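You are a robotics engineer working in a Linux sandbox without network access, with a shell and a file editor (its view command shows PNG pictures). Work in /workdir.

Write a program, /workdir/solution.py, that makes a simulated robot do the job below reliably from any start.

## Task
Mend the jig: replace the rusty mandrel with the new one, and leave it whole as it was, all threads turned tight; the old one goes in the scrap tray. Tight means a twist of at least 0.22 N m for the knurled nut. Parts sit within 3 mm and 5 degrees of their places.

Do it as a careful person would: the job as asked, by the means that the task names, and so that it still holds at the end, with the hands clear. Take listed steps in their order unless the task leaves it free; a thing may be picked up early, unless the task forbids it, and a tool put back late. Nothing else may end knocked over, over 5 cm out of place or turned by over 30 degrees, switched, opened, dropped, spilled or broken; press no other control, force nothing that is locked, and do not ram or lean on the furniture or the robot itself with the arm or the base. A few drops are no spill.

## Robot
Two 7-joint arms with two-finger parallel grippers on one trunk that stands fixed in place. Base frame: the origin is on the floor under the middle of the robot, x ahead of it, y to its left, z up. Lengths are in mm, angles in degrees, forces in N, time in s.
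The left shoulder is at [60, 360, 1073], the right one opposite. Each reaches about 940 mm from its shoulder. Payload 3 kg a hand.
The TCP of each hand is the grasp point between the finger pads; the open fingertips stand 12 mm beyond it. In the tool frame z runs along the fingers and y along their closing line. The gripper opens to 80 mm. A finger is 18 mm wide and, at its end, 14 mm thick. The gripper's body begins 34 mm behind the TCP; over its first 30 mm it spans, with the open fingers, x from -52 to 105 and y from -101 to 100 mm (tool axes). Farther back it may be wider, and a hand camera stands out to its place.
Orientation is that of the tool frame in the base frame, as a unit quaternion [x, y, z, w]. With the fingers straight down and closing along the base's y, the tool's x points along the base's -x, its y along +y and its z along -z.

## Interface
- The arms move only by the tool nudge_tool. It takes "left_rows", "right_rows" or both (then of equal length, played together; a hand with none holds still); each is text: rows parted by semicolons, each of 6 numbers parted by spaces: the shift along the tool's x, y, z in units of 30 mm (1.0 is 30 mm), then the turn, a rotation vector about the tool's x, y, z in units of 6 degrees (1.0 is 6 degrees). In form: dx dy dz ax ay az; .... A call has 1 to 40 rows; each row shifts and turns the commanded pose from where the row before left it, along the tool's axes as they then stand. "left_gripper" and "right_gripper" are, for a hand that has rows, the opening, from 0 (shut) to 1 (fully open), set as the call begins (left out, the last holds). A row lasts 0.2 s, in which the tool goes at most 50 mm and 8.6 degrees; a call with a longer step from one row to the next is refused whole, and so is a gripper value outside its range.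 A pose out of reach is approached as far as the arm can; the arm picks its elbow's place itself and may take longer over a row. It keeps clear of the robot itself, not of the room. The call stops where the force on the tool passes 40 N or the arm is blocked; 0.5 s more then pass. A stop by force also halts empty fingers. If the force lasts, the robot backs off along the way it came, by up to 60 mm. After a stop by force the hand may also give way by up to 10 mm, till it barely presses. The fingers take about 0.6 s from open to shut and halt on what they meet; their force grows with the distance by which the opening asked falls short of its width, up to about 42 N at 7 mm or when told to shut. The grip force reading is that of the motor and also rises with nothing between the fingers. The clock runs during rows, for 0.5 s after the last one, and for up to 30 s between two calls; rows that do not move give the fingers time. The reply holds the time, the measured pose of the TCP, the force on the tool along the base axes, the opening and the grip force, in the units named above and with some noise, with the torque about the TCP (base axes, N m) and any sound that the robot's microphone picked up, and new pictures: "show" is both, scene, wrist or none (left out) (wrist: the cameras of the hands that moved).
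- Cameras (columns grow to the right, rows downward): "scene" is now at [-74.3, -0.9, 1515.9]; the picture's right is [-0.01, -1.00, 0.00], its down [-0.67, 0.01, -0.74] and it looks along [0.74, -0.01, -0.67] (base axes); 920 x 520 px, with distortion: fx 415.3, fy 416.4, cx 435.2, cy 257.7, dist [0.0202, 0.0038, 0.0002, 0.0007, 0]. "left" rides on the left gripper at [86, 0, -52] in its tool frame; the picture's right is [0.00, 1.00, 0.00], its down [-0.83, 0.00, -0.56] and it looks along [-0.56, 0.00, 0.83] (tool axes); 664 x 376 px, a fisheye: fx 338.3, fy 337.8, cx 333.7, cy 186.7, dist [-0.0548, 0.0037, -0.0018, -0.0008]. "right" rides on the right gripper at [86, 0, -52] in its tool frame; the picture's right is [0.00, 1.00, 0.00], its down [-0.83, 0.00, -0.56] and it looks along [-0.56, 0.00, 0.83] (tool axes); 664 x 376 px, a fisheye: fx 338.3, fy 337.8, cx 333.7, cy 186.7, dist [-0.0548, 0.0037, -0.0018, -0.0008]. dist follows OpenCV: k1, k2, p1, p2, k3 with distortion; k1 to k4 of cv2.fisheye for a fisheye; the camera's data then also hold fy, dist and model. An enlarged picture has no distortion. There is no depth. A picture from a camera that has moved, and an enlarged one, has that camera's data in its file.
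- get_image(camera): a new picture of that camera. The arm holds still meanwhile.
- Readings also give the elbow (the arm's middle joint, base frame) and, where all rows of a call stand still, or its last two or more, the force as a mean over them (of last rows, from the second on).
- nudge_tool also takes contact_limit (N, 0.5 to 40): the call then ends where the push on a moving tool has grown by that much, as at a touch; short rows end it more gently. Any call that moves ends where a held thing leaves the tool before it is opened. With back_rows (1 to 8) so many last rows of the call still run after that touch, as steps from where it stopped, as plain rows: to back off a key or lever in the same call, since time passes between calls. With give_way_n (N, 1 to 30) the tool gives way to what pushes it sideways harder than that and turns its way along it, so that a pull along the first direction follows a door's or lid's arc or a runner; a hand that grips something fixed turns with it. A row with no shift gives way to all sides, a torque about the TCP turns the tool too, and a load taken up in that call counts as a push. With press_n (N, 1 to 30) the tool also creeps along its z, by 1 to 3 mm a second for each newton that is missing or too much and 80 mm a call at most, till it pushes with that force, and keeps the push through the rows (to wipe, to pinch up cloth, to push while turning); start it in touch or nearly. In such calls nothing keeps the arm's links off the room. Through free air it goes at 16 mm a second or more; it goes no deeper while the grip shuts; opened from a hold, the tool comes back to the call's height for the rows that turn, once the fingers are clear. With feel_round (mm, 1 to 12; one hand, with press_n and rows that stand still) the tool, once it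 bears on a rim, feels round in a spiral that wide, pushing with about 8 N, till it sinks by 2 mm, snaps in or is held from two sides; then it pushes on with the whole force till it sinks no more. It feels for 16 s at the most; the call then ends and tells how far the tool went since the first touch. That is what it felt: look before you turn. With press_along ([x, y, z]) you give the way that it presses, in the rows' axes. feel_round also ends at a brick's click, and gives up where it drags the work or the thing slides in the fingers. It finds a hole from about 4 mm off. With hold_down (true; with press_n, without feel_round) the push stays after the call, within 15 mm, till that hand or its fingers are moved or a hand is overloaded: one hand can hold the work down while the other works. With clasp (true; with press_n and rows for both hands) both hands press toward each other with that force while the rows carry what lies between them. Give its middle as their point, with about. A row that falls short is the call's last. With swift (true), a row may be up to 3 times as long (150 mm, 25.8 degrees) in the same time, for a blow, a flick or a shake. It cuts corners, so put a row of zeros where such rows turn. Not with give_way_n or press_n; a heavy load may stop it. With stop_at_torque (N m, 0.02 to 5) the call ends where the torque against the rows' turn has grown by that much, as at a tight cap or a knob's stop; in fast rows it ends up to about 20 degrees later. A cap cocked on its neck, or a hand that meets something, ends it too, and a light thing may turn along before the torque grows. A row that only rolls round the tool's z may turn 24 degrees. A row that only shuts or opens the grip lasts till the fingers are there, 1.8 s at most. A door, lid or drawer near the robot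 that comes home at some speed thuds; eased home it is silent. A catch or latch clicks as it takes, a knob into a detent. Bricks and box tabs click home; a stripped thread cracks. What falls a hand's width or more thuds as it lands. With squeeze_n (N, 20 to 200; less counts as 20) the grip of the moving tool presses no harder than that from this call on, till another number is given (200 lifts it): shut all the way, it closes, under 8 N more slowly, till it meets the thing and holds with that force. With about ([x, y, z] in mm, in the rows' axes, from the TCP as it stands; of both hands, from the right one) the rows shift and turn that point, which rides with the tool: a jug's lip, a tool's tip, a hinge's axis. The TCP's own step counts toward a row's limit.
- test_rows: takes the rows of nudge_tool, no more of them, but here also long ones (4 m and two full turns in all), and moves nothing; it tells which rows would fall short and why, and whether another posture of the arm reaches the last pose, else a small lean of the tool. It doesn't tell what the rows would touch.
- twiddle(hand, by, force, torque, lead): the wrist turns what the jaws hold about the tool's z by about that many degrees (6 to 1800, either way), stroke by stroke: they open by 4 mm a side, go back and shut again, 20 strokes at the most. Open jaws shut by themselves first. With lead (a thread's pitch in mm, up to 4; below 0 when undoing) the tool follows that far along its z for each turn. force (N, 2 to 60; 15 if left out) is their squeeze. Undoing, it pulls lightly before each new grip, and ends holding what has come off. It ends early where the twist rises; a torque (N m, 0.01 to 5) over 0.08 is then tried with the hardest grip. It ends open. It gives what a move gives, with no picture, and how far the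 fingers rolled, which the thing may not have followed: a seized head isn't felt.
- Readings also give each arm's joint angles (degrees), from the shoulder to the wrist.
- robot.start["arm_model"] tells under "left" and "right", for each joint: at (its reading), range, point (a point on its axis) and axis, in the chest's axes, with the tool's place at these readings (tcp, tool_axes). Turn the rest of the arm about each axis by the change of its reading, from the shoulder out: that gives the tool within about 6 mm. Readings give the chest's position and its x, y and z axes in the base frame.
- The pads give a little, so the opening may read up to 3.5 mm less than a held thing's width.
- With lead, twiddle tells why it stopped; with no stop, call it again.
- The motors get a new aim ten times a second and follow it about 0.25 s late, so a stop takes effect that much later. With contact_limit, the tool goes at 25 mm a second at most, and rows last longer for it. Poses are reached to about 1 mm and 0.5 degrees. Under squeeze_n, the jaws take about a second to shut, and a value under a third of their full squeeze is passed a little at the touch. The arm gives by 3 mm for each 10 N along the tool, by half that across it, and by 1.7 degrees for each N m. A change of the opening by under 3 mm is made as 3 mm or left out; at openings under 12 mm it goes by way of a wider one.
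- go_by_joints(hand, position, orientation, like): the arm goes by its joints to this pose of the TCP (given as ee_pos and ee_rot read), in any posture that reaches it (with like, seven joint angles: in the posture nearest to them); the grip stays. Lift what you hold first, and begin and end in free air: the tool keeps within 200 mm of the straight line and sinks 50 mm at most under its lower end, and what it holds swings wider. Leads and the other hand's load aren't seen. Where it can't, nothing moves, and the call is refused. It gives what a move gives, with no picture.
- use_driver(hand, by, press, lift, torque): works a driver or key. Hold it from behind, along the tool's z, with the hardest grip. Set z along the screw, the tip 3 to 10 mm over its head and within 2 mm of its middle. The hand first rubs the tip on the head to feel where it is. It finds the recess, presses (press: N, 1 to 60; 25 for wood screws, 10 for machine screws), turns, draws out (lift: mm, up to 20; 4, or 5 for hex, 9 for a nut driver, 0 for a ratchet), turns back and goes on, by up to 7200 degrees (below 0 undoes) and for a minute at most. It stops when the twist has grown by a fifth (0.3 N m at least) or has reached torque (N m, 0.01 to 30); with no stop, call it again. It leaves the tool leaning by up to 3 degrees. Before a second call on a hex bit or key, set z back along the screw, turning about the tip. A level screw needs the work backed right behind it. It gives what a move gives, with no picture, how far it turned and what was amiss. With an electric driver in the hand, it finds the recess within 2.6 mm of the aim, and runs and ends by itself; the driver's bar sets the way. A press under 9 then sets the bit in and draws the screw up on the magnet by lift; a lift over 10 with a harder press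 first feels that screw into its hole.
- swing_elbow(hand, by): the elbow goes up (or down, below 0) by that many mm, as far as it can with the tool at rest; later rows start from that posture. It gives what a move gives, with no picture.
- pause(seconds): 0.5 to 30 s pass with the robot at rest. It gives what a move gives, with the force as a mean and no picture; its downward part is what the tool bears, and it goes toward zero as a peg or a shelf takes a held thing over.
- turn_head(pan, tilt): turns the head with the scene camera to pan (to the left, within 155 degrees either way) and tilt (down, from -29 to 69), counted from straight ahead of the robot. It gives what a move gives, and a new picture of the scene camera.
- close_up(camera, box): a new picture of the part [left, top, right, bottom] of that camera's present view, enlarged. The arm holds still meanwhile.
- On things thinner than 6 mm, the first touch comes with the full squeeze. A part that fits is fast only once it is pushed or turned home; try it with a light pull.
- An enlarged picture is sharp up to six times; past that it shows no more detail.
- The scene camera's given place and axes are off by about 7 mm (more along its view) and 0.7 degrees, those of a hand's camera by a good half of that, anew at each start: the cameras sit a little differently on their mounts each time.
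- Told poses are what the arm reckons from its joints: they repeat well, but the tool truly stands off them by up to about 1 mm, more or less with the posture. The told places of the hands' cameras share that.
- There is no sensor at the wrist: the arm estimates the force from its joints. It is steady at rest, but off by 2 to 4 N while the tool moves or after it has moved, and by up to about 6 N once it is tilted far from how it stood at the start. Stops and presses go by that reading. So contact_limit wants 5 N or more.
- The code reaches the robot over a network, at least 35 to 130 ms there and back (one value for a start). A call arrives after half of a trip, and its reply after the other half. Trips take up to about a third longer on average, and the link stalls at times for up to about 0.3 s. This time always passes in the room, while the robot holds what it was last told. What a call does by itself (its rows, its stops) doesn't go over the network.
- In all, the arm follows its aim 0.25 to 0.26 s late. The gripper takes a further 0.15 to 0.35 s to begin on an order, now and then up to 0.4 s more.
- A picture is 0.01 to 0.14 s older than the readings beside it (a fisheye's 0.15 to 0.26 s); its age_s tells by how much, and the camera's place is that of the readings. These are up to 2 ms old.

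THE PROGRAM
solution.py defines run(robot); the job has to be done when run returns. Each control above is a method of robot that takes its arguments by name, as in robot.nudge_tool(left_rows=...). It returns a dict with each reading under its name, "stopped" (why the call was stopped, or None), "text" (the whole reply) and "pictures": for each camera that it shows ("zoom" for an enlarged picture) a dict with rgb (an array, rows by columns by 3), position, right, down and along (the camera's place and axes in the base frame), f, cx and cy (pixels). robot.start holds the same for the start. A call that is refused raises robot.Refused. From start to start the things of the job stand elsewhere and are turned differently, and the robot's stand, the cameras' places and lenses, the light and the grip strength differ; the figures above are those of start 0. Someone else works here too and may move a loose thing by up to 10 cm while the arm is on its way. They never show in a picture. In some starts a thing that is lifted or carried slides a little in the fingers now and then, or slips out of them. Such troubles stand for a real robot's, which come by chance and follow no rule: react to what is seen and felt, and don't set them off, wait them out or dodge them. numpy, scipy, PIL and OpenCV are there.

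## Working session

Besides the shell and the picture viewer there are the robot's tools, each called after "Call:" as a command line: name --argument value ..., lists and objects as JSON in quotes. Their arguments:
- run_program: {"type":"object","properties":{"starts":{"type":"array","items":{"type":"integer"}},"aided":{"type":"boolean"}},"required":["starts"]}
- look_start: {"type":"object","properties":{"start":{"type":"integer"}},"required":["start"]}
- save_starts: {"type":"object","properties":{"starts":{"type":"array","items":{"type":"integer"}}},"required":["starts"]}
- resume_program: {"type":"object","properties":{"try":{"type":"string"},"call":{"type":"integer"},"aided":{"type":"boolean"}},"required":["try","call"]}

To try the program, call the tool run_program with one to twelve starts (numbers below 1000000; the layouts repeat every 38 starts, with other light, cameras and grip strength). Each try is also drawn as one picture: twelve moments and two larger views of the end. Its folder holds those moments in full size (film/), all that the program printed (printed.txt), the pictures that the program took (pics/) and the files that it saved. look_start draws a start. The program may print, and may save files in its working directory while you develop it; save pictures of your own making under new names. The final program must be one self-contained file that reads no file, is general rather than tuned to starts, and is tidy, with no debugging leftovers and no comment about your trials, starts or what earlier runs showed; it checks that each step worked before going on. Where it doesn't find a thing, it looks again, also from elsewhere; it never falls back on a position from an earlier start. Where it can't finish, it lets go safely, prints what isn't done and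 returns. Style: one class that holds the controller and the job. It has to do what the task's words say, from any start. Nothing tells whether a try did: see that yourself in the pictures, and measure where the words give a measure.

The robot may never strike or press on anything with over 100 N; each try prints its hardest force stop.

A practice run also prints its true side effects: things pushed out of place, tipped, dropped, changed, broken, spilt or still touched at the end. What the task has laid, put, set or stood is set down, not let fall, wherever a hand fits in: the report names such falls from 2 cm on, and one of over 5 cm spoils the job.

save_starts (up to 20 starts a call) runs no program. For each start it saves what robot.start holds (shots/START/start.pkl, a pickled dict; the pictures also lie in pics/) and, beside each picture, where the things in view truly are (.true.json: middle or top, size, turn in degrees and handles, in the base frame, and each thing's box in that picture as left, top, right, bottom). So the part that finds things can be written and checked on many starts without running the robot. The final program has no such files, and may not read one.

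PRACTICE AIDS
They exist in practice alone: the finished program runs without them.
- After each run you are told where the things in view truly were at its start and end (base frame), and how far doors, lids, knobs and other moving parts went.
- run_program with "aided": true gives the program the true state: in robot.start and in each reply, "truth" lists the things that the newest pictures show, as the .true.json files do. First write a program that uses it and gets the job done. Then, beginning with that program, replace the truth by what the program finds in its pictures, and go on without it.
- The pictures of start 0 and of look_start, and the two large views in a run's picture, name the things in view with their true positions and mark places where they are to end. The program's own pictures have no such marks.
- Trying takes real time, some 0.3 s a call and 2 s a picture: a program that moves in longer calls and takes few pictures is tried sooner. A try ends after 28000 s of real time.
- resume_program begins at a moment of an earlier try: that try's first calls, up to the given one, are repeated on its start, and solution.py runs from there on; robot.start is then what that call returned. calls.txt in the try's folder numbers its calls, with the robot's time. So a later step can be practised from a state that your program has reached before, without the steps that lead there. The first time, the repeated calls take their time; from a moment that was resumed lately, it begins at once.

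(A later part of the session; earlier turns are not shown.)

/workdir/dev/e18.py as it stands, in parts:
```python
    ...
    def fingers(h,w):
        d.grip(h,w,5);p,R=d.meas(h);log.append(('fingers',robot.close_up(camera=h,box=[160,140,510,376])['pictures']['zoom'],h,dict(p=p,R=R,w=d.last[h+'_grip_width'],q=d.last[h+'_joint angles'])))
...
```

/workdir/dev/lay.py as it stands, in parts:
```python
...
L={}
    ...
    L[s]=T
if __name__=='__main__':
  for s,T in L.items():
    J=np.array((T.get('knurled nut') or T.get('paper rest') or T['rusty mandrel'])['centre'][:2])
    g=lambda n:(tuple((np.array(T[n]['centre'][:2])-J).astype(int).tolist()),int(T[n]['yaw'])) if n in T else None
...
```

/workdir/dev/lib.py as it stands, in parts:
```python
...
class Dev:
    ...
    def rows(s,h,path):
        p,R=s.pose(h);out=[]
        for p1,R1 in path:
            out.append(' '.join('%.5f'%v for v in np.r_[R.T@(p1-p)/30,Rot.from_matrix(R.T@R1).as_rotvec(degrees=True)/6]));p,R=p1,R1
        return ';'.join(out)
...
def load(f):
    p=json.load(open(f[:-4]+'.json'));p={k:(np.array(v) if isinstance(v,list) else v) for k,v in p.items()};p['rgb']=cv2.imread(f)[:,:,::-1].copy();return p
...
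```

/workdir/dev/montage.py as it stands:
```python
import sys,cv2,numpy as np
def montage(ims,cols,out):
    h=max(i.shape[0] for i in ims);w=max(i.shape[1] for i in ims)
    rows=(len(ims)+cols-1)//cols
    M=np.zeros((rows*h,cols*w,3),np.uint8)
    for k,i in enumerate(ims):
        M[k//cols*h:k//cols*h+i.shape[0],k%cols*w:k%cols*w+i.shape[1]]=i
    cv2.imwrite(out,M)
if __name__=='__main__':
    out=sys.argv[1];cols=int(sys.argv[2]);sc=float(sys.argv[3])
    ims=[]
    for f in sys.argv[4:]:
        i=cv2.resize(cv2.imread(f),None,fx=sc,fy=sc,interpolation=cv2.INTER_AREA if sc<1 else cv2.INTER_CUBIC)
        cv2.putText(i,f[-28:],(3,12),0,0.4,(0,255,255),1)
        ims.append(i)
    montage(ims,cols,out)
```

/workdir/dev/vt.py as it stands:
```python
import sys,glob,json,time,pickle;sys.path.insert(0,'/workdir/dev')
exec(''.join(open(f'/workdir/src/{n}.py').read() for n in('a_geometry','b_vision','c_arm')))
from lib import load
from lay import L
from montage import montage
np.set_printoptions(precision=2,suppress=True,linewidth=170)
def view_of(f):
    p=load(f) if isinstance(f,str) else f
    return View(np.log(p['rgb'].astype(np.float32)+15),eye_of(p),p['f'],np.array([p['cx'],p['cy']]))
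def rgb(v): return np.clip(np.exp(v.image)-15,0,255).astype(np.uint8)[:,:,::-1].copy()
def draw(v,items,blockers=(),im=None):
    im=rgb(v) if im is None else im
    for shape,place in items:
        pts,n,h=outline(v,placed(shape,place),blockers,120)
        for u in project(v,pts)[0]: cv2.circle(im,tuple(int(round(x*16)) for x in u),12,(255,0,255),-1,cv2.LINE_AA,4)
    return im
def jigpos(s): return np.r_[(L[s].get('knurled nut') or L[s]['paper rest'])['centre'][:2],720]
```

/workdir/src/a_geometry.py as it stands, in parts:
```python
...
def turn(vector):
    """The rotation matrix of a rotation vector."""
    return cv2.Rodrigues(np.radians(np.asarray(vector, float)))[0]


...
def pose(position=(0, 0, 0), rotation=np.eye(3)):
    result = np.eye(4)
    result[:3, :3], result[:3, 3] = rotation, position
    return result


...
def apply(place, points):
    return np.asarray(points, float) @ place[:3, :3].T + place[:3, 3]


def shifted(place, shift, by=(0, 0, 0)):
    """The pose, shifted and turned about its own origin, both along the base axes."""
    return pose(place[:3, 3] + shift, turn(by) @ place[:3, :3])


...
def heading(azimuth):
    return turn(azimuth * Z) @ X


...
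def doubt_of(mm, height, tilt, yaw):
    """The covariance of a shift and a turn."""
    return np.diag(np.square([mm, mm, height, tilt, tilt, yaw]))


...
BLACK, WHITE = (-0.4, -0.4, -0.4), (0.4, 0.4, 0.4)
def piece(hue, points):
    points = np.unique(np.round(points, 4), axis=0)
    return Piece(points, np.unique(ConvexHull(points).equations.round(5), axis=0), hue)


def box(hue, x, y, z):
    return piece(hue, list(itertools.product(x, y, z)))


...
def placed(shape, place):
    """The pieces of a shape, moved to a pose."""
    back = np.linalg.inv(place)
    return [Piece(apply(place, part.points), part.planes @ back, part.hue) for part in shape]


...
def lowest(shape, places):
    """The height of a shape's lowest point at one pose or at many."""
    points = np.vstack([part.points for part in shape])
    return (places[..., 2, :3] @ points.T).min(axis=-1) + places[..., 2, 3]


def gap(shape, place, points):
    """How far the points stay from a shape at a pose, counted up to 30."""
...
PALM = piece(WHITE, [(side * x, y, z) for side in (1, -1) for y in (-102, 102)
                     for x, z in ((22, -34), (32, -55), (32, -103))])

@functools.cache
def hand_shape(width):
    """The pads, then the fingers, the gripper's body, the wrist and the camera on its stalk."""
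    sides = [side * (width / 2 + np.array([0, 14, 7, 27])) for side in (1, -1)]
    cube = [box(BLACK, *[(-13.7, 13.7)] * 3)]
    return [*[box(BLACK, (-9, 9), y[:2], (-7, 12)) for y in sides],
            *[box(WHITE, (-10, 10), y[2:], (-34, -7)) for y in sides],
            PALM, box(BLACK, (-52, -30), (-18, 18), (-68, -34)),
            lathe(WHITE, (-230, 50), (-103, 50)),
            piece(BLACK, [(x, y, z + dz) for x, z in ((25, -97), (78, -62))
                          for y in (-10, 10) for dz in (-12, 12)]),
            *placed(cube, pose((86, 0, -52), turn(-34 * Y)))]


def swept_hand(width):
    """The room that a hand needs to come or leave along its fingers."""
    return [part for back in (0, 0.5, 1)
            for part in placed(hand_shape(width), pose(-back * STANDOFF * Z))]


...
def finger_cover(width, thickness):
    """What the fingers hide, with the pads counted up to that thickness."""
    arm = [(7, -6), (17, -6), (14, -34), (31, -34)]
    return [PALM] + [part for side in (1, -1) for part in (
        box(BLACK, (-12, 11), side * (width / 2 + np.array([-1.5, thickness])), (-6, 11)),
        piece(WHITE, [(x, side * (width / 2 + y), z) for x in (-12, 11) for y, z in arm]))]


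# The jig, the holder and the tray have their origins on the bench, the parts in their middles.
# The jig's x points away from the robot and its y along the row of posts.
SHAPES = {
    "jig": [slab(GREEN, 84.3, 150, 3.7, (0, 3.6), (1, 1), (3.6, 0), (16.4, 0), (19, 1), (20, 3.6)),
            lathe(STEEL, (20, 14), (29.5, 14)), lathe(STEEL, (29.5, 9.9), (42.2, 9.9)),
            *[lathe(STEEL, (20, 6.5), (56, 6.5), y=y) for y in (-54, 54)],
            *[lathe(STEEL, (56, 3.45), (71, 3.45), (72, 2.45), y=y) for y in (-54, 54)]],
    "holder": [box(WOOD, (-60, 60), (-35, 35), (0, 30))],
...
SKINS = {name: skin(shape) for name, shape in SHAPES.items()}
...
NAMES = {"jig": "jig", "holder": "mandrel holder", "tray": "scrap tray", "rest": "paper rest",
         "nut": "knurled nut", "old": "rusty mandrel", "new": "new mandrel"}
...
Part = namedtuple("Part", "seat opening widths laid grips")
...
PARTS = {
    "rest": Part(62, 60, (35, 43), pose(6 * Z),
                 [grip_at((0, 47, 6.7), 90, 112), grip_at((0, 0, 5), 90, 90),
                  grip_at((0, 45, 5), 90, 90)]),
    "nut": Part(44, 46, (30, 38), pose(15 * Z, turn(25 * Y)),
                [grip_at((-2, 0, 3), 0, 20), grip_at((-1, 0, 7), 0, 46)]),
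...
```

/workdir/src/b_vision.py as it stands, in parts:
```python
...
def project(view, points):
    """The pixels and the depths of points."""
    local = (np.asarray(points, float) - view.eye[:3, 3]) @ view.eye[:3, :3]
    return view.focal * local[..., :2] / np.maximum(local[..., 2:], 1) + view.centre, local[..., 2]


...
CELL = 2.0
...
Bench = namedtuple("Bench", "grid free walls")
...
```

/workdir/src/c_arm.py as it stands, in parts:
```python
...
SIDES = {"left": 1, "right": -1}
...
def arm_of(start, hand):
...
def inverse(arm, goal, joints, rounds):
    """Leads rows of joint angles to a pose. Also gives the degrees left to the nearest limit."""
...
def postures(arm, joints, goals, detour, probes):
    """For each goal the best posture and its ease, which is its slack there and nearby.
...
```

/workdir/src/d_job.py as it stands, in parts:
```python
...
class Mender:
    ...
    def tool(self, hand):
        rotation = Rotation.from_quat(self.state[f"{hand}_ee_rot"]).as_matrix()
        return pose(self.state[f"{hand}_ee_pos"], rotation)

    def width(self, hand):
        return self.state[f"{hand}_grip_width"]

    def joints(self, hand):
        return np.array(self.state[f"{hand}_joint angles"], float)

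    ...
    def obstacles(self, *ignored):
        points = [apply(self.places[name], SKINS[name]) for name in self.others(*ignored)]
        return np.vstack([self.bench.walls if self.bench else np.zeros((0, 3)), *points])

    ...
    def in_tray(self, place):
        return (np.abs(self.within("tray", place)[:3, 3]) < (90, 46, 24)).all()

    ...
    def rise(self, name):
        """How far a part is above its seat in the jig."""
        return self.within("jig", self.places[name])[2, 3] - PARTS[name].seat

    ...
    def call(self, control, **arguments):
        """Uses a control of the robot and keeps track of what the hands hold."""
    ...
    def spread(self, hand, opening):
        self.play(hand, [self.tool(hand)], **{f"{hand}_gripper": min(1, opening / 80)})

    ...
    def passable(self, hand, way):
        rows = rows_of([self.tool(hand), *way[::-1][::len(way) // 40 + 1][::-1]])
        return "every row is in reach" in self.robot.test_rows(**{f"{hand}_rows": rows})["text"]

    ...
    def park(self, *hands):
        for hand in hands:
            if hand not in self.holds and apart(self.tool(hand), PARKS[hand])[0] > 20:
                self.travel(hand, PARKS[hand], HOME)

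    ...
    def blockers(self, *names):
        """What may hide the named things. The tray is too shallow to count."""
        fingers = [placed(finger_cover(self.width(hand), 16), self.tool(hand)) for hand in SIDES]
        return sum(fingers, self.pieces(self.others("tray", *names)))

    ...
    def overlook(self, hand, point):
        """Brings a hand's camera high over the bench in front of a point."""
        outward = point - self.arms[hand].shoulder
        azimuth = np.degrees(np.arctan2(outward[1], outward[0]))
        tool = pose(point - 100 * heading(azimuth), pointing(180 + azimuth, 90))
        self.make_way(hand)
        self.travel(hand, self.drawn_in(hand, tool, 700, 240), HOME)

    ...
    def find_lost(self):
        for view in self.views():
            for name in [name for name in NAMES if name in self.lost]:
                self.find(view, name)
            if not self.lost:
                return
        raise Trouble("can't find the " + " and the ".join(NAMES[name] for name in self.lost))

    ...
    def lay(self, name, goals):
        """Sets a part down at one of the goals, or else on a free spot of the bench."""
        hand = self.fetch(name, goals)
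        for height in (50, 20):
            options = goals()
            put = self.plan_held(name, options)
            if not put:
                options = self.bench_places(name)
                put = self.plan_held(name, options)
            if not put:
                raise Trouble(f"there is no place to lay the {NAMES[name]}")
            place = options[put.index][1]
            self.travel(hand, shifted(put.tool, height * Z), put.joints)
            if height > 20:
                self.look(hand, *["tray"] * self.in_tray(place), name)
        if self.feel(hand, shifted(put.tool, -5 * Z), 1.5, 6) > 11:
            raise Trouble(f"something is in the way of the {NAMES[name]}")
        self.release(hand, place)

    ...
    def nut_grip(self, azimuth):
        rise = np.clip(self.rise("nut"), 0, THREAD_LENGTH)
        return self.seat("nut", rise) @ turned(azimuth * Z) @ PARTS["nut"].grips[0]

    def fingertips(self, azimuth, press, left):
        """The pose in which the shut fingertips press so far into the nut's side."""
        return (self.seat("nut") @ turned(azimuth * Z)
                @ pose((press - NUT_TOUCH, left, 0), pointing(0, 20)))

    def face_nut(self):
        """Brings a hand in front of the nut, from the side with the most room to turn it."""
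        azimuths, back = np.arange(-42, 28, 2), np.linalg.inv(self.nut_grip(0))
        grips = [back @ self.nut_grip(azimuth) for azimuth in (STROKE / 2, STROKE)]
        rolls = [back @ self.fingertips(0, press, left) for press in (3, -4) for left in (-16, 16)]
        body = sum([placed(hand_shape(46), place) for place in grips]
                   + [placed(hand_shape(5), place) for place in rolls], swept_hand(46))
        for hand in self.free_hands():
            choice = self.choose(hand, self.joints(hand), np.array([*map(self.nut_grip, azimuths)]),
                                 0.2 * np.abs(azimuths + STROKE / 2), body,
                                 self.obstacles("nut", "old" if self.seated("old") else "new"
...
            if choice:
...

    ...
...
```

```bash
                                                if self.seated("new") else None), 3, grips[1:])
            if choice:
                azimuth = azimuths[choice.index]
                self.places["nut"] = self.seat("nut", self.rise("nut")) @ turned(azimuth * Z)
                self.inspect(hand, "nut", choice.tool, choice.joints)
                self.face(hand, "nut", PARTS["nut"].grips[0], choice.joints)
                return hand, azimuth
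        raise Trouble("no hand has room to turn the nut")

    def strokes(self, hand, azimuth, sense, count):
        """Turns the nut in the grip: anticlockwise from above for sense 1."""
        arc = [self.nut_grip(azimuth + by) for by in np.linspace(0, STROKE, 9)]
        self.spread(hand, PARTS["nut"].opening)
        if self.feel(hand, arc[0], 3, 8) > 4:
            raise Trouble("something is in the way of the grip on the nut")
        for _ in range(count):
            self.move(hand, arc[::sense][0])
            self.spread(hand, 0)
            self.play(hand, arc[::sense][1:])
            self.spread(hand, PARTS["nut"].opening)
        self.move(hand, arc[0])
        self.move(hand, arc[0] @ pose(-STANDOFF * Z))

    def roll(self, hand, azimuth, sense, count):
        """Rolls the nut with the fingertips, by about a quarter turn each time."""
        cycle = [self.fingertips(azimuth, press, sense * left) for press, left in (
            (3, 16), (3, 16), (3, 8), (3, -5), (3, -16), (-4, -16), (-4, 0), (-4, 16))]
        self.spread(hand, 5)
        for done in range(0, count, 5):
            self.move(hand, cycle[-1])
            self.play(hand, cycle * min(5, count - done))
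        self.move(hand, self.nut_grip(azimuth) @ pose(-STANDOFF * Z))

    def resists(self, hand, azimuth):
        """Whether the nut stands a drag along its knurl that is well over the torque asked."""
        self.spread(hand, 5)
        self.move(hand, self.fingertips(azimuth, -4, -9))
        free = np.array(self.state[f"{hand}_contact_force"])
        pressed, dragged = self.fingertips(azimuth, 9, -9), self.fingertips(azimuth, 9, 0)
        self.play(hand, through([self.tool(hand), pressed, pressed, dragged], 1.5))
        drag = (free - self.state[f"{hand}_contact_force"]) @ -self.tool(hand)[:3, 1]
        self.play(hand, line(self.tool(hand), self.fingertips(azimuth, -16, -16), 6))
        self.move(hand, self.nut_grip(azimuth) @ pose(-STANDOFF * Z))
        return drag > TIGHT_DRAG

    def gauge_nut(self, hand):
        """How far the nut stands above its seat now."""
        self.spread(hand, PARTS["nut"].opening)
        self.doubts["nut"] = doubt_of(0.1, 3, 0.3, 0.1)
        self.look(hand, "nut")
        return self.rise("nut")

    # The steps of the job.

    def take_nut_off(self):
        if self.carrier("nut") == "jig":
            self.unscrew_nut()
        hand = self.fetch("nut", lambda: self.seats("nut"))
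        goals = self.spots("nut", pose(44 * Z), lambda points: (
            np.where(SIDES[hand] * points[:, 1] > WAITING_Y, 0, np.inf)))
        wait = self.plan_held("nut", goals)
        if wait:
            self.travel(hand, wait.tool, wait.joints)
        else:
            self.lay("nut", lambda: [])

    def unscrew_nut(self):
        hand, azimuth = self.face_nut()
        for _ in range(4):
            left = np.clip(THREAD_LENGTH - self.rise("nut"), 0, THREAD_LENGTH)
            if left > 3:
                self.strokes(hand, azimuth, 1, 1)
            self.roll(hand, azimuth, 1, round(2.5 * left) + 5)
            if self.gauge_nut(hand) > THREAD_LENGTH - 2:
                self.grasp(hand, "nut", self.nut_grip(azimuth))
                if self.feel(hand, shifted(self.tool(hand), 10 * Z), 2, 7) < 3:
                    self.holds[hand] = Hold("nut", PARTS["nut"].grips[0])
                    self.call("pause", seconds=0.5)
                    return
                self.back_off(hand)
        raise Trouble("the nut does not come off")

    def fit_mandrel(self):
        hand, seat = self.present("new", (58, 25))
        for hop in HOPS:
            self.look(hand, "jig", "new")
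            self.move(hand, shifted(self.aim(hand, seat, 22), hop))
            if self.feel(hand, shifted(self.aim(hand, seat, -2), hop), 1.5, 6) < 10:
                self.release(hand, self.places["jig"] @ seat)
                return
            self.move(hand, self.aim(hand, seat, 25))
        raise Trouble("the new mandrel does not go into the jig")

    def put_nut_on(self):
        hand, seat = self.present("nut", (130, 25))
        self.look(hand, "jig", "nut")
        self.move(hand, self.aim(hand, seat, 20))
        if self.feel(hand, self.aim(hand, seat, -2), 1.5, 6) > 12:
            raise Trouble("the nut does not slide down the mandrel")
        self.release(hand, self.places["jig"] @ seat @ pose(
            (PARTS["nut"].seat + THREAD_LENGTH - seat[2, 3]) * Z))

    def tighten_nut(self):
        hand, azimuth = self.face_nut()
        for _ in range(5):
            left = np.clip(self.rise("nut"), 0, THREAD_LENGTH)
            self.roll(hand, azimuth, -1, round(2.5 * left) + 6)
            if self.gauge_nut(hand) < 2:
                self.strokes(hand, azimuth, -1, 3)
                self.tight = self.resists(hand, azimuth)
                if self.tight:
                    return
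        raise Trouble("the nut does not come tight")

    def put_rest_back(self):
        hand, seat = self.present("rest", (115, 22))
        for _ in range(3):
            self.look(hand, "jig", "rest")
            self.move(hand, self.aim(hand, seat, 18))
            down = self.tool(hand)[2, :3] * -1
            self.play(hand, [self.tool(hand)] * 2, press_n=10, feel_round=4,
                      press_along=down.tolist())
            if self.rise("rest") < 5:
                self.release(hand, self.places["jig"] @ seat)
                return
            self.move(hand, self.aim(hand, seat, 22))
        raise Trouble("the paper rest does not go onto its pins")

    def check(self):
        """Takes the hands away and sees from afar that the parts are where they belong."""
        self.park(*SIDES)
        view = self.overview(0)
        for name in ("rest", "new", "old"):
            if not self.locate(view, name, [self.places[name]], doubt_of(2, 0.5, 0.5, 1), 0.35):
                self.lost.add(name)
        self.checked = not self.lost

    # The job.

    def recover(self):
        """Frees the hand that was at work, unless it holds a part, and lets all come to rest."""
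        hand = self.active
        if hand not in self.holds and self.tool(hand)[2, 3] < self.bench_level() + 130:
            back = self.tool(hand) @ pose(-STANDOFF * Z)
            if gap(hand_shape(round(self.width(hand)) + 11), back, self.obstacles()) > 1:
                self.back_off(hand)
            else:
                self.spread(hand, self.width(hand) + 11)
        self.call("pause", seconds=2)

    def attempt(self, action):
        """Runs an action, and tells whether it got through."""
        try:
            action()
            return True
        except (Trouble, self.robot.Refused) as trouble:
            print(f"{self.state['time_s']:.0f} s: {trouble}")
            return False

    def steps(self):
        """The steps in their order: words, whether it is done, what does it, whether it is vital."""
        return [
            ("find the jig", lambda: self.first_view, self.survey, True),
            ("find all the things", lambda: not self.lost, self.find_lost, self.lost != {"old"}),
            ("map the bench", lambda: self.bench, self.map_bench, True),
            ("lay the paper rest aside", lambda: self.tight or not self.in_way("rest"),
             lambda: self.lay("rest", lambda: self.bench_places("rest")), True),
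            ("take the nut off", lambda: self.seated("new") or self.nut_aside(),
             self.take_nut_off, True),
            ("take the rusty mandrel out", lambda: self.tight or not self.in_way("old"),
             lambda: self.lay("old", lambda: self.tray_places() + self.bench_places("old")), True),
            ("fit the new mandrel", lambda: self.seated("new"), self.fit_mandrel, True),
            ("put the nut on", lambda: self.carrier("nut") == "jig", self.put_nut_on, True),
            ("tighten the nut", lambda: self.tight, self.tighten_nut, True),
            ("lay the rusty mandrel in the scrap tray", lambda: self.carrier("old") == "tray",
             lambda: self.lay("old", self.tray_places), False),
            ("put the paper rest back", lambda: self.seated("rest"), self.put_rest_back, True),
            ("check the result", lambda: self.checked, self.check, True),
        ]

    def mend(self):
        """Does the first step that is open, again and again, so that a mishap is made good."""
        failures, given_up = Counter(), []
        while True:
            due = (step for step in self.steps() if step[0] not in given_up and not step[1]())
            words, done, action, vital = next(due, (None,) * 4)
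            if not words:
                break
            self.whim = 3 * failures[words]
            if not self.attempt(action):
                self.attempt(self.recover)
            elif done():
                continue
            failures[words] += 1
            if failures[words] == 6:
                given_up.append(words)
                if vital:
                    break
        for name, _ in list(self.holds.values()):
            self.attempt(lambda: self.lay(name, lambda: []))
        self.attempt(lambda: self.park(*SIDES))
        if given_up:
            print("Not done, and what depends on it: " + "; ".join(given_up) + ".")
        else:
            print("The jig is mended, and the rusty mandrel lies in the scrap tray.")


def run(robot):
    Mender(robot).mend()
'''
open('src/d_job.py','w').write(d)
a=open('src/a_geometry.py').read()
a=a.replace("from scipy.spatial import ConvexHull\n","from scipy.ndimage import maximum_filter1d\nfrom scipy.spatial import ConvexHull\n")
a=a.replace('''def grip_at(''','''def yaws_of(name, stance):
    """The turns in which to search for a thing in a stance."""
    if name not in ("nut", "old", "new"):
        return range(-90, 90, 5)
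    return range(0, 360, 5) if abs(stance[2, 2]) < 0.5 else [0]


def grip_at(''')
open('src/a_geometry.py','w').write(a)
E
cat > dev/patch.py <<'E'


# ---- development only
import pickle as _pk, time as _time, traceback as _tb, glob as _glob, os as _os
np.set_printoptions(precision=1, suppress=True, linewidth=200)
_T = {}; _LOG = []; _N = [0]; _t0 = _time.time(); _M = []; _VIEWS = []
_TN = {v: k for k, v in NAMES.items()}
def _log(*a):
    _LOG.append(f"{_N[0]:3d} {_M[0].state['time_s']:6.1f} " + " ".join(str(x) for x in a))
def _flush():
    open("log.txt", "w").write("\n".join(_LOG) + "\n")
class _Robot:
    def __init__(s, r): s._r = r; s.start = r.start; s.Refused = r.Refused
    def __getattr__(s, k):
        def f(**kw):
            try: r = getattr(s._r, k)(**kw)
            except s._r.Refused as e:
                _log("REFUSED", k, e); raise
            _N[0] += 1
            for t in r.get("truth") or []:
                if t.get("name") in _TN and "centre" in t: _T[_TN[t["name"]]] = (t, _N[0])
            extra = [l[:160] for l in r["text"].split("\n") if not l.startswith(("left", "right", "time_s", "chest", "head", "taken", "stops so", "every row")) and "times;" not in l and l]
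            h = "left" if "left_rows" in kw or kw.get("hand") == "left" else "right" if "right_rows" in kw or kw.get("hand") == "right" else None
            if k in ("nudge_tool", "go_by_joints"):
                o = {a: (round(b, 2) if isinstance(b, float) else b) for a, b in kw.items() if not a.endswith("rows") and a not in ("position", "orientation", "like", "hand", "press_along")}
                _log("  ", k[:5], h[0], kw.get(h + "_rows", "").count(";") + 1, o or "", "->", np.array(r[h + "_ee_pos"]), "w", r[h + "_grip_width"], "F", np.array(r[h + "_contact_force"]), "q", np.round(r[h + "_joint angles"]).astype(int), *extra)
            elif extra: _log("  ", k, *extra)
            return r
        return f
def _err(name, place):
    if name not in _T or _T[name][1] < _N[0]: return ""
    t = _T[name][0]; mid = {"holder": 15, "tray": 15}.get(name, 0)
    return f"err {place[:3, 3] + mid * Z - np.array(t['centre'])} true yaw {t['yaw']} tilt {t['tilt']}"
_match = match
def match(view, shape, guess, errors, blockers=()):
    m = _match(view, shape, guess, errors, blockers)
    if not _VIEWS or _VIEWS[-1][0].image is not view.image: _VIEWS.append([view, [], _N[0]])
    _VIEWS[-1][1].append((shape, guess, errors, list(blockers), m, view.eye))
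    return m
def _save_views(keep=1):
    while len(_VIEWS) > keep:
        view, items, n = _VIEWS.pop(0)
        raw = np.clip(np.exp(view.image) - 14.5, 0, 255).astype(np.uint8); im = raw[:, :, ::-1].copy()
        for k, (shape, guess, errors, blockers, m, eye) in enumerate(items):
            v = view._replace(eye=eye)
            for u in project(v, outline(v, placed(shape, m.place), blockers, 120)[0])[0]:
                cv2.circle(im, tuple(int(round(x * 16)) for x in u), 14, (255, 0, 255) if m.quality > .55 else (0, 255, 255), -1, cv2.LINE_AA, 4)
        cv2.putText(im, f"{n} " + " ".join(f"{i[4].quality:.2f}" for i in items[:12]), (4, 22), 0, 0.7, (0, 255, 255), 2)
        cv2.imwrite(f"v{n:03d}.jpg", im)
        _pk.dump((cv2.imencode(".png", raw)[1], view.focal, view.centre, [([tuple(p) for p in s], g, e, [tuple(p) for p in b], tuple(m), eye) for s, g, e, b, m, eye in items]), open(f"v{n:03d}.pkl", "wb"))
def _wrap(name, after=None, before=None):
    f = getattr(Mender, name)
    def g(self, *a, **k):
        t = _time.time(); c = before(self, *a) if before else None
        r = f(self, *a, **k)
        if after: after(self, r, _time.time() - t, c, *a)
        return r
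    setattr(Mender, name, g)
def _dir(R):
    z = R[:3, 2]; x = R[:3, 0]
    return f"z{np.round(z * 100).astype(int)} x{np.round(x * 100).astype(int)}"
def _after_locate(s, r, t, c, view, name, guesses, doubt, least):
    qs = [round(float(i[4].quality), 2) for i in _VIEWS[-1][1][-len(guesses):]] if len(guesses) else []
    p = s.places.get(name)
    _log("locate", name, "OK" if r else "FAIL", qs, *([p[:3, 3], "tilt %.1f yaw %.1f" % (np.degrees(np.arccos(min(1, p[2, 2]))), np.degrees(np.arctan2(p[1, 0], p[0, 0]))), "moved", apart(c, p) if c is not None else "", "sd", np.sqrt(np.diag(s.doubts[name])), _err(name, p)] if r else [_T[name][0]["centre"] if name in _T else ""]))
    _save_views()
_wrap("locate", _after_locate, lambda s, v, n, *a: s.places.get(n))
_wrap("calibrate", lambda s, r, t, c, cam, *a: _log("calibrate", cam, round(_VIEWS[-1][1][-1][4].quality, 2), s.fixes[cam][:3, 3], turn_vector(s.fixes[cam][:3, :3])))
_wrap("plan_pick", lambda s, r, t, c, name, *a: _log("plan_pick", name, r and (round(r.score), r.hand, [i for i, g in enumerate(PARTS[name].grips) if g is r.grip], _dir(r.place @ r.grip), r.joints.round().astype(int)), "%.1fs" % t))
_wrap("plan_held", lambda s, r, t, c, name, goals: _log("plan_held", name, r and (round(r.score), round(goals[r.index][0]), r.tool[:3, 3], _dir(r.tool), r.joints.round().astype(int)), "%.1fs" % t))
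_wrap("face_nut", lambda s, r, t, c: _log("face_nut", r))
_wrap("resists", lambda s, r, t, c, *a: _log("resists", r))
_wrap("gauge_nut", lambda s, r, t, c, *a: _log("gauge", round(r, 1)))
def _state(s):
    d = {k: v for k, v in s.__dict__.items() if k != "robot"}
    d["state"] = {k: v for k, v in s.state.items() if k not in ("pictures", "truth")}
    d["arms"] = {h: tuple(a) for h, a in s.arms.items()}; d["holds"] = {h: tuple(a) for h, a in s.holds.items()}
    d["first_view"] = s.first_view and (np.float16(s.first_view[0]), *s.first_view[1:]); d["bench"] = s.bench and (np.float32(s.bench[0]), *s.bench[1:])
    d["lenses"] = {k: {**v, "rgb": np.zeros(v["rgb"].shape[:2] + (0,))} for k, v in s.lenses.items()}
    return d
def _restore(d, robot=None):
    s = Mender.__new__(Mender); s.__dict__.update(d); s.robot = robot
    s.arms = {h: Arm(*a) for h, a in d["arms"].items()}; s.holds = {h: Hold(*a) for h, a in d["holds"].items()}
    s.first_view = d["first_view"] and View(np.float32(d["first_view"][0]), *d["first_view"][1:]); s.bench = d["bench"] and Bench(np.float64(d["bench"][0]), *d["bench"][1:])
    return s
_attempt = Mender.attempt
def _att(s, action):
    name = getattr(action, "__name__", "?")
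    if name == "<lambda>": name = str([c for c in action.__code__.co_consts if isinstance(c, str)]) + str(action.__code__.co_names)
    _log("=====", name, "real %d" % (_time.time() - _t0))
    if name != "recover": _pk.dump(_state(s), open(f"s{_N[0]:03d}.pkl", "wb"))
    def act():
        try: action()
        except (Trouble, s.robot.Refused) as e:
            _log("TROUBLE", e); raise
    try: return _attempt(s, act)
    finally: _flush()
Mender.attempt = _att
def run(robot):
    try:
        if robot.start["time_s"] > 0:
            m = _restore(_pk.load(open(f"/workdir/runs/{RESUME[0]}/s{RESUME[1]:03d}.pkl", "rb")), _Robot(robot)); _N[0] = RESUME[1]
        else: m = Mender(_Robot(robot))
        _M.append(m); m.mend(); _log("END real %d" % (_time.time() - _t0))
    except Exception:
        print(_tb.format_exc()[-900:]); _log(_tb.format_exc())
    finally:
        _save_views(0); _flush()
E
cat > dev/build.sh <<'E'
#!/bin/bash
# build.sh            : final file;  build.sh dev [run call] : with logging
cd /workdir; cat src/a_geometry.py src/b_vision.py src/c_arm.py src/d_job.py > solution.py
if [ "$1" = dev ]; then cat dev/patch.py >> solution.py; [ -n "$2" ] && echo "RESUME = ('$2', $3)" >> solution.py; fi
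python -c "import ast;ast.parse(open('/workdir/solution.py').read())" && wc -l solution.py
E
chmod +x dev/build.sh; dev/build.sh dev; python -m pyflakes solution.py 2>&1 | head
```

```text
1563 solution.py
python3.13: No module named pyflakes
```

```bash
cd /workdir && wc -l src/*.py && cat dev/lay.py && cat > dev/mock.py <<'E'
"""Kinematic stand-in for the robot, to test planning without pictures."""
import sys,pickle,time,io,contextlib,os
sys.path.insert(0,'/workdir/dev')
exec(''.join(open(f'/workdir/src/{n}.py').read() for n in('a_geometry','b_vision','c_arm','d_job')))
with contextlib.redirect_stdout(io.StringIO()): from lay import L
np.set_printoptions(precision=0,suppress=True,linewidth=170)
class Fake:
    class Refused(Exception): pass
    def __init__(s,n):
        s.start=pickle.load(open(f'/workdir/shots/{n}/start.pkl','rb'));s.st={k:v for k,v in s.start.items()};s.st['text']='';s.st['stopped']=None
        s.arms={h:arm_of(s.start,h) for h in SIDES};s.m=None;s.sw=0;s.minslack=99;s.verbose=False
    def T(s,h): return pose(s.st[h+'_ee_pos'],Rotation.from_quat(s.st[h+'_ee_rot']).as_matrix())
    def way(s,h,rows,check=True):
        T=s.T(h);q=np.array(s.st[h+'_joint angles'],float)[None];out=[]
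        for r in rows.split(';'):
            v=np.array(r.split(),float)
            if check: assert np.linalg.norm(v[:3])*30<=50 and np.linalg.norm(v[3:])*6<=8.6,v
            T=T@pose(v[:3]*30,turn(v[3:]*6));q,sl=inverse(s.arms[h],T,q,1 if check else 3);out.append((T,q[0],sl[0]))
        assert len(out)<=40
        return out
    def put(s,h,T,q):
        s.st[h+'_ee_pos']=T[:3,3];s.st[h+'_ee_rot']=Rotation.from_matrix(T[:3,:3]).as_quat();s.st[h+'_joint angles']=q
    def nudge_tool(s,**k):
        h='left' if 'left_rows' in k else 'right';w=s.way(h,k[h+'_rows']);s.st['time_s']+=.2*len(w)+.6
        for T,q,sl in w:
            if sl<0: break
            s.put(h,T,q);s.minslack=min(s.minslack,sl)
        if h+'_gripper' in k:
            g=k[h+'_gripper']*80
            if g==0:
                p=s.T(h)[:3,3];n=min(PARTS,key=lambda n:np.linalg.norm(apply(s.m.places[n],SKINS[n])-p,axis=1).mean() if 0 else min(np.linalg.norm(apply(s.m.places[n],gr[:3,3])-p) for gr in PARTS[n].grips));g=np.mean(PARTS[n].widths)
            s.st[h+'_grip_width']=g
        if 'feel_round' in k: s.put(h,shifted(s.T(h),-18*Z),s.st[h+'_joint angles'])
        return s.st
    def test_rows(s,**k):
        h='left' if 'left_rows' in k else 'right'
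        return {'text':'every row is in reach' if min(x[2] for x in s.way(h,k[h+'_rows'],False))>=0 else 'short'}
    def go_by_joints(s,hand,position,orientation,like):
        T=pose(position,Rotation.from_quat(orientation).as_matrix());q,sl=inverse(s.arms[hand],T,np.array([like],float),30)
        if sl[0]<0: raise s.Refused('no posture')
        s.put(hand,T,q[0]);s.sw+=1;s.st['time_s']+=4
        if hand in s.m.holds: s.m.note('SWITCH-HELD')
        return s.st
    def pause(s,seconds): s.st['time_s']+=seconds;return s.st
def dirs(T): z=T[:3,2];return 'az%d dip%d up%d'%(np.degrees(np.arctan2(z[1],z[0])),np.degrees(np.arcsin(-z[2])),100*T[2,0])
class Mock(Mender):
    def note(s,*a): s.notes.append(' '.join(map(str,a)))
    def setup(s,n):
        s.notes=[];s.n=n;s.robot.m=s;s.looks=0;s.hook=None
    def survey(s):
        T=L[s.n];J=pose(np.r_[(T.get('knurled nut') or T['paper rest'])['centre'][:2],720]);s.park(*SIDES)
        s.places={'jig':J,**{k:J@pose(PARTS[k].seat*Z) for k in('rest','nut','old')}}
        t=T['new mandrel'];s.places['new']=pose(t['centre']);d=heading(t['yaw']+90);d*=np.sign(d[0])
        s.places['holder']=pose(np.array(t['centre'])-78*Z+30*d,turn((t['yaw']+90)*Z))
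        t=T.get('scrap tray') or dict(centre=J[:3,3]+(20,260,15),yaw=-90);s.places['tray']=pose(np.array(t['centre'])-15*Z,turn((t['yaw']+90)*Z))
        s.doubts={k:doubt_of(1,1,1,1) for k in s.places};s.first_view=True;s.overlook('left',J[:3,3])
    def map_bench(s):
        J=s.places['jig'][:3,3];t=np.arange(0,1080,CELL);grid=J*(1,0,1)+(-540,540,0)+t[None,:,None]*X-t[:,None,None]*Y
        free=(grid[...,0]>J[0]-188)&(grid[...,0]<J[0]+165)&(grid[...,1]<480)&(grid[...,1]>-530)
        w=[(J[0]+165,J[1]+y,720+z) for y in range(-70,300,8) for z in range(10,260,20)]+[(x,485,720+z) for x in range(560,900,8) for z in range(10,260,20)]
        s.bench=Bench(grid,np.uint8(free),np.array(w,float))
    def look(s,hand,*names): s.looks+=1;s.call('pause',seconds=.7)
    def roll(s,hand,az,sense,count):
        super().roll(hand,az,sense,1);s.places['nut']=shifted(s.places['nut'],((6 if sense>0 else 0)-s.rise('nut'))*Z);s.robot.st['time_s']+=count*1.7
    def resists(s,h,a): super().resists(h,a);return True
    def check(s): s.park(*SIDES);s.checked=True
    def face_nut(s): r=super().face_nut();s.note('nut',r[0][0],r[1]);return r
    def grasp(s,h,n,T): super().grasp(h,n,T);s.note(n,h[0],dirs(T))
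    def release(s,h,p):
        n=s.holds[h].name;s.note('->',(p[:2,3]-s.places['jig'][:2,3]).astype(int),dirs(s.tool(h)) if n in('old','rest') else '','|');super().release(h,p)
def trial(n):
    t=time.time();r=Fake(n);m=Mock(r);m.setup(n);o=io.StringIO()
    with contextlib.redirect_stdout(o): m.mend()
    print(n,'%ds cpu %ds sw %d slack %d looks %d:'%(r.st['time_s'],time.time()-t,r.sw,r.minslack,m.looks),*m.notes,o.getvalue().replace('The jig is mended, and the rusty mandrel lies in the scrap tray.\n','').replace('\n',' / '),flush=True)
if __name__=='__main__':
    for n in map(int,sys.argv[1:]): trial(n)
E
export OMP_NUM_THREADS=1 OPENBLAS_NUM_THREADS=1; python dev/mock.py 0 22
```

```text
  302 src/a_geometry.py
  244 src/b_vision.py
   86 src/c_arm.py
  823 src/d_job.py
 1455 total
import json,numpy as np
L={}
for s in range(38):
    T={}
    import glob
    for f in glob.glob(f'/workdir/shots/{s}/pics/*.true.json'):
        for t in json.load(open(f))['things']:
            if 'centre' in t:T[t['name']]=t
    L[s]=T
if __name__=='__main__':
  for s,T in L.items():
    J=np.array((T.get('knurled nut') or T.get('paper rest') or T['rusty mandrel'])['centre'][:2])
    g=lambda n:(tuple((np.array(T[n]['centre'][:2])-J).astype(int).tolist()),int(T[n]['yaw'])) if n in T else None
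    print(s,J,'new',g('new mandrel'),'tray',g('scrap tray'),[n for n in T if n not in('new mandrel','scrap tray','knurled nut','paper rest','rusty mandrel','mandrel holder')] or '')Traceback (most recent call last):
  File "/workdir/dev/mock.py", line 76, in <module>
    for n in map(int,sys.argv[1:]): trial(n)
                                    ~~~~~^^^
  File "/workdir/dev/mock.py", line 73, in trial
    with contextlib.redirect_stdout(o): m.mend()
                                        ~~~~~~^^
  File "<string>", line 1436, in mend
  File "<string>", line 1400, in attempt
  File "<string>", line 1413, in <lambda>
  File "<string>", line 1194, in lay
TypeError: can't multiply sequence by non-int of type 'numpy.bool'
```

```bash
cd /workdir && python - <<'E'
d=open('src/d_job.py').read()
d=d.replace('''                self.look(hand, *["tray"] * self.in_tray(place), name)''','''                self.look(hand, *(("tray", name) if self.in_tray(place) else (name,)))''')
open('src/d_job.py','w').write(d)
E
export OMP_NUM_THREADS=1 OPENBLAS_NUM_THREADS=1; python dev/mock.py 0 22
```

```text
0 59s cpu 4s sw 0 slack 22 looks 4: rest l az-90 dip68 up-37 -> [-124 -182] az-90 dip68 up-37 | 38 s: no hand has room to turn the nut / 43 s: no hand has room to turn the nut / 47 s: no hand has room to turn the nut / 49 s: no hand has room to turn the nut / 51 s: no hand has room to turn the nut / 53 s: no hand has room to turn the nut / Not done, and what depends on it: take the nut off. / 
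22 64s cpu 4s sw 0 slack 22 looks 4: rest r az89 dip68 up-37 -> [  36 -196] az90 dip67 up-37 | 43 s: no hand has room to turn the nut / 48 s: no hand has room to turn the nut / 52 s: no hand has room to turn the nut / 54 s: no hand has room to turn the nut / 56 s: no hand has room to turn the nut / 58 s: no hand has room to turn the nut / Not done, and what depends on it: take the nut off. / 
```

```bash
cd /workdir && cat > dev/t1.py <<'E'
exec(open('/workdir/dev/mock.py').read().split("if __name__")[0])
np.set_printoptions(precision=1)
r=Fake(0);m=Mock(r);m.setup(0);m.survey();m.map_bench();m.places['rest']=pose((600,200,726))
ob=m.obstacles('nut','old')
for az in (-20,-10,0,10):
    T=m.nut_grip(az);print(az,[round(gap([p],T,ob),1) for p in hand_shape(46)],lowest(hand_shape(46),T)-720,round(gap(hand_shape(46),T,m.obstacles()),1))
    T=m.fingertips(az,3,16);print('  ',[round(gap([p],T,ob),1) for p in hand_shape(5)],lowest(hand_shape(5),T)-720)
    print(postures(m.arms['left'],m.joints('left'),m.nut_grip(az)[None],3,()))
E
python dev/t1.py
```

```text
-20 [np.float64(7.4), np.float64(7.4), np.float64(16.4), np.float64(-5.6), np.float64(8.7), np.float64(1.5), np.float64(30.0), np.float64(30.0), np.float64(30.0)] 10.790729022182404 -5.6
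   [np.float64(6.9), np.float64(8.9), np.float64(13.4), np.float64(7.0), np.float64(4.7), np.float64(13.8), np.float64(30.0), np.float64(30.0), np.float64(30.0)] 6.764668592205453
(array([[  45. ,   68.8,  -22.7,   67.2, -159.6,   20.9,    6.5]]), array([-inf]))
-10 [np.float64(9.0), np.float64(9.0), np.float64(11.6), np.float64(-2.3), np.float64(8.8), np.float64(6.1), np.float64(30.0), np.float64(30.0), np.float64(30.0)] 10.790729022182404 -2.3
   [np.float64(7.0), np.float64(9.1), np.float64(13.5), np.float64(13.4), np.float64(5.8), np.float64(22.1), np.float64(30.0), np.float64(30.0), np.float64(30.0)] 6.764668592205453
(array([[  47.7,   69.9,  -26.9,   67.2, -133.1,   20.2,  -11. ]]), array([25.]))
0 [np.float64(9.1), np.float64(9.1), np.float64(3.2), np.float64(2.8), np.float64(12.1), np.float64(10.2), np.float64(30.0), np.float64(30.0), np.float64(30.0)] 10.790729022182404 2.8
   [np.float64(6.8), np.float64(8.9), np.float64(13.3), np.float64(13.3), np.float64(15.2), np.float64(30.0), np.float64(30.0), np.float64(30.0), np.float64(30.0)] 6.764668592205453
(array([[  47.3,   69.4,  -24.5,   68.6, -111.5,   25.7,  -28.7]]), array([25.]))
10 [np.float64(9.3), np.float64(9.3), np.float64(-2.1), np.float64(11.5), np.float64(18.3), np.float64(6.1), np.float64(30.0), np.float64(30.0), np.float64(30.0)] 10.790729022182404 -2.1
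   [np.float64(6.9), np.float64(8.9), np.float64(13.5), np.float64(13.3), np.float64(20.4), np.float64(26.8), np.float64(30.0), np.float64(30.0), np.float64(30.0)] 6.764668592205453
(array([[ 46.2,  69.7, -20.1,  67.7, -96.4,  34.4, -40.9]]), array([25.]))
```

```bash
cd /workdir && python - <<'E'
a=open('src/a_geometry.py').read()
a=a.replace('''    sides = [side * (width / 2 + np.array([0, 14, 7, 27])) for side in (1, -1)]
    cube = [box(BLACK, *[(-13.7, 13.7)] * 3)]
    return [*[box(BLACK, (-9, 9), y[:2], (-7, 12)) for y in sides],
            *[box(WHITE, (-10, 10), y[2:], (-34, -7)) for y in sides],
            PALM, box(BLACK, (-52, -30), (-18, 18), (-68, -34)),
''','''    cube = [box(BLACK, *[(-13.7, 13.7)] * 3)]
    return [*[box(BLACK, (-9, 9), side * (width / 2 + np.array([0, 14])), (-7, 12))
              for side in (1, -1)],
            *fingers(width, (-10, 10)), PALM, box(BLACK, (-52, -30), (-18, 18), (-68, -34)),
''')
a=a.replace('''@functools.cache
def hand_shape''','''def fingers(width, sides):
    """The slanted parts of the fingers, between the pads and the gripper's body."""
    return [piece(WHITE, [(x, side * (width / 2 + y), z) for x in sides
                          for y, z in ((7, -6), (17, -6), (14, -34), (31, -34))])
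            for side in (1, -1)]


@functools.cache
def hand_shape''')
i=a.index('    arm = [(7, -6)');j=a.index('# The jig, the holder')
a=a[:i]+'''    return [box(BLACK, (-12, 11), side * (width / 2 + np.array([-1.5, thickness])), (-6, 11))
            for side in (1, -1)] + fingers(width, (-12, 11)) + [PALM]


'''+a[j:]
a=a.replace('"nut": Part(44, 46,','"nut": Part(44, 43,')
open('src/a_geometry.py','w').write(a)
d=open('src/d_job.py').read()
d=d.replace('''        body = sum([placed(hand_shape(46), place) for place in grips]
                   + [placed(hand_shape(5), place) for place in rolls], swept_hand(46))
''','''        opening = PARTS["nut"].opening
        body = sum([placed(hand_shape(opening), place) for place in grips]
                   + [placed(hand_shape(5), place) for place in rolls], swept_hand(opening))
''')
d=d.replace('''        fingers = [placed(finger_cover(self.width(hand), 16), self.tool(hand)) for hand in SIDES]
        return sum(fingers, self''','''        covers = [placed(finger_cover(self.width(hand), 16), self.tool(hand)) for hand in SIDES]
        return sum(covers, self''')
open('src/d_job.py','w').write(d)
E
export OMP_NUM_THREADS=1 OPENBLAS_NUM_THREADS=1; python dev/mock.py 0 22 16 & python dev/mock.py 2 9 23; wait
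```

```text
0 357s cpu 13s sw 2 slack 22 looks 31: rest l az-90 dip68 up-37 -> [-124 -182] az-90 dip68 up-37 | nut l -8 nut l az-8 dip20 up93 old r az0 dip20 up93 -> [-156   90] az89 dip66 up-40 | new r az-64 dip20 up93 -> [0 0]  | -> [0 0]  | nut l -6 old l az89 dip86 up-6 -> [ 10 203] az34 dip86 up-6 | rest l az-90 dip68 up-37 -> [0 0] az-90 dip67 up-37 | 
2 356s cpu 14s sw 2 slack 20 looks 31: rest l az-90 dip68 up-37 -> [-28 154] az-14 dip68 up-37 | nut l -10 nut l az-10 dip20 up93 old r az0 dip20 up93 -> [-140  170] az89 dip66 up-40 | new r az59 dip20 up93 -> [0 0]  | -> [0 0]  | nut l -10 old l az89 dip86 up-6 -> [ 32 280] az2 dip86 up-6 | rest l az-15 dip68 up-37 -> [0 0] az-90 dip67 up-37 | 
9 358s cpu 9s sw 2 slack 22 looks 31: rest l az-90 dip68 up-37 -> [  4 140] az0 dip67 up-37 | nut l -8 nut l az-8 dip20 up93 old r az0 dip20 up93 -> [-140  156] az75 dip66 up-40 | new r az35 dip20 up93 -> [0 0]  | -> [0 0]  | nut l -8 old l az75 dip86 up-6 -> [ 31 279] az16 dip86 up-6 | rest l az0 dip68 up-37 -> [0 0] az-90 dip67 up-37 | 
22 369s cpu 12s sw 2 slack 22 looks 31: rest r az89 dip68 up-37 -> [  36 -196] az90 dip67 up-37 | nut l -10 nut l az-10 dip20 up93 old r az-45 dip20 up93 -> [-140  140] az75 dip66 up-40 | new r az75 dip20 up93 -> [0 0]  | -> [0 0]  | nut l -8 old l az75 dip86 up-6 -> [-27 289] az13 dip86 up-6 | rest r az89 dip68 up-37 -> [0 0] az90 dip67 up-37 | 
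23 329s cpu 11s sw 1 slack 22 looks 27: rest l az-90 dip68 up-37 -> [ 36 300] az-45 dip68 up-37 | nut l -8 nut l az-8 dip20 up93 old r az-50 dip20 up93 -> [-43 153] az-4 dip66 up-40 | new r az35 dip20 up93 -> [0 0]  | -> [0 0]  | nut l -8 rest l az-45 dip68 up-37 -> [0 0] az-89 dip67 up-37 | 
16 322s cpu 11s sw 1 slack 22 looks 27: rest l az-90 dip68 up-37 -> [  4 186] az-90 dip67 up-37 | nut l -10 nut l az-10 dip20 up93 old r az0 dip20 up93 -> [ -68 -146] az125 dip66 up-40 | new r az-69 dip19 up93 -> [0 0]  | -> [0 0]  | nut l -10 rest l az-90 dip68 up-37 -> [0 0] az-90 dip68 up-37 | 
```

```bash
cd /workdir && cat > dev/s2.py <<'E'
exec(open('/workdir/dev/mock.py').read().split("if __name__")[0])
import glob
from montage import montage
exec(open('/workdir/dev/vt.py').read().split('linewidth=170)\n')[1])
ims=[]
for f in sorted(glob.glob('runs/023_start*/calib.pkl')):
    s=int(f.split('start')[1].split('/')[0]);log,st,Jp=pickle.load(open(f,'rb'));v=view_of(log[0][1]);t=time.time()
    class M(Mender):
        def overview(m,pan): return v
        def look(m,h,*n):
            W=pose(np.r_[Jp[:2],720])@np.linalg.inv(m.places['jig'])
            print(' scene err',m.places['jig'][:3,3]-np.r_[Jp[:2],720])
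            for k in m.places: m.places[k]=W@m.places[k]
            m.doubts['jig']=doubt_of(1,1,.1,.1)
    r=Fake(s);m=M(r);r.m=m;m.survey();m.find_lost();m.map_bench();v=m.first_view;b=m.bench
    print(s,m.hands,[(n,m.places[n][:3,3]+(15*Z if n=='tray' else 0)-L[s][NAMES[n]]['centre']) for n in('new','tray')],len(b.walls),round(time.time()-t))
    im=draw(v,[(SHAPES[n],m.places[n]) for n in m.places])
    for u in project(v,b.grid[(b.free>0)&(np.indices(b.free.shape)%8==0).all(0)])[0]: cv2.circle(im,tuple(u.round().astype(int).tolist()),1,(0,255,0),-1)
    for u in project(v,b.walls[b.walls[:,2]<735]-10*Z)[0]: cv2.circle(im,tuple(u.round().astype(int).tolist()),2,(0,0,255),-1)
    ims.append(im[:420])
montage(ims,2,'dev/m.png')
E
python dev/s2.py
```

```text
 scene err [15. 10. -1.]
0 ['left', 'right'] [('new', array([-0.,  0., -2.])), ('tray', array([-0.,  1., -0.]))] 4225 13
 scene err [17.  3.  4.]
1 ['left', 'right'] [('new', array([-1., -0., -1.])), ('tray', array([-1.,  2.,  0.]))] 4784 12
 scene err [10. -4. -7.]
16 ['left', 'right'] [('new', array([ 1., -1., -3.])), ('tray', array([-1.,  0.,  0.]))] 3991 12
 scene err [ 1.  2. -1.]
23 ['left', 'right'] [('new', array([-1.,  0., -3.])), ('tray', array([-1.,  0.,  1.]))] 3835 12
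 scene err [  2.  -3. -13.]
4 ['left', 'right'] [('new', array([ 2., -0., -4.])), ('tray', array([ 1.,  2., -0.]))] 4316 11
 scene err [ 1. -5.  6.]
9 ['left', 'right'] [('new', array([-0.,  0., -2.])), ('tray', array([0., 2., 0.]))] 3367 13
```

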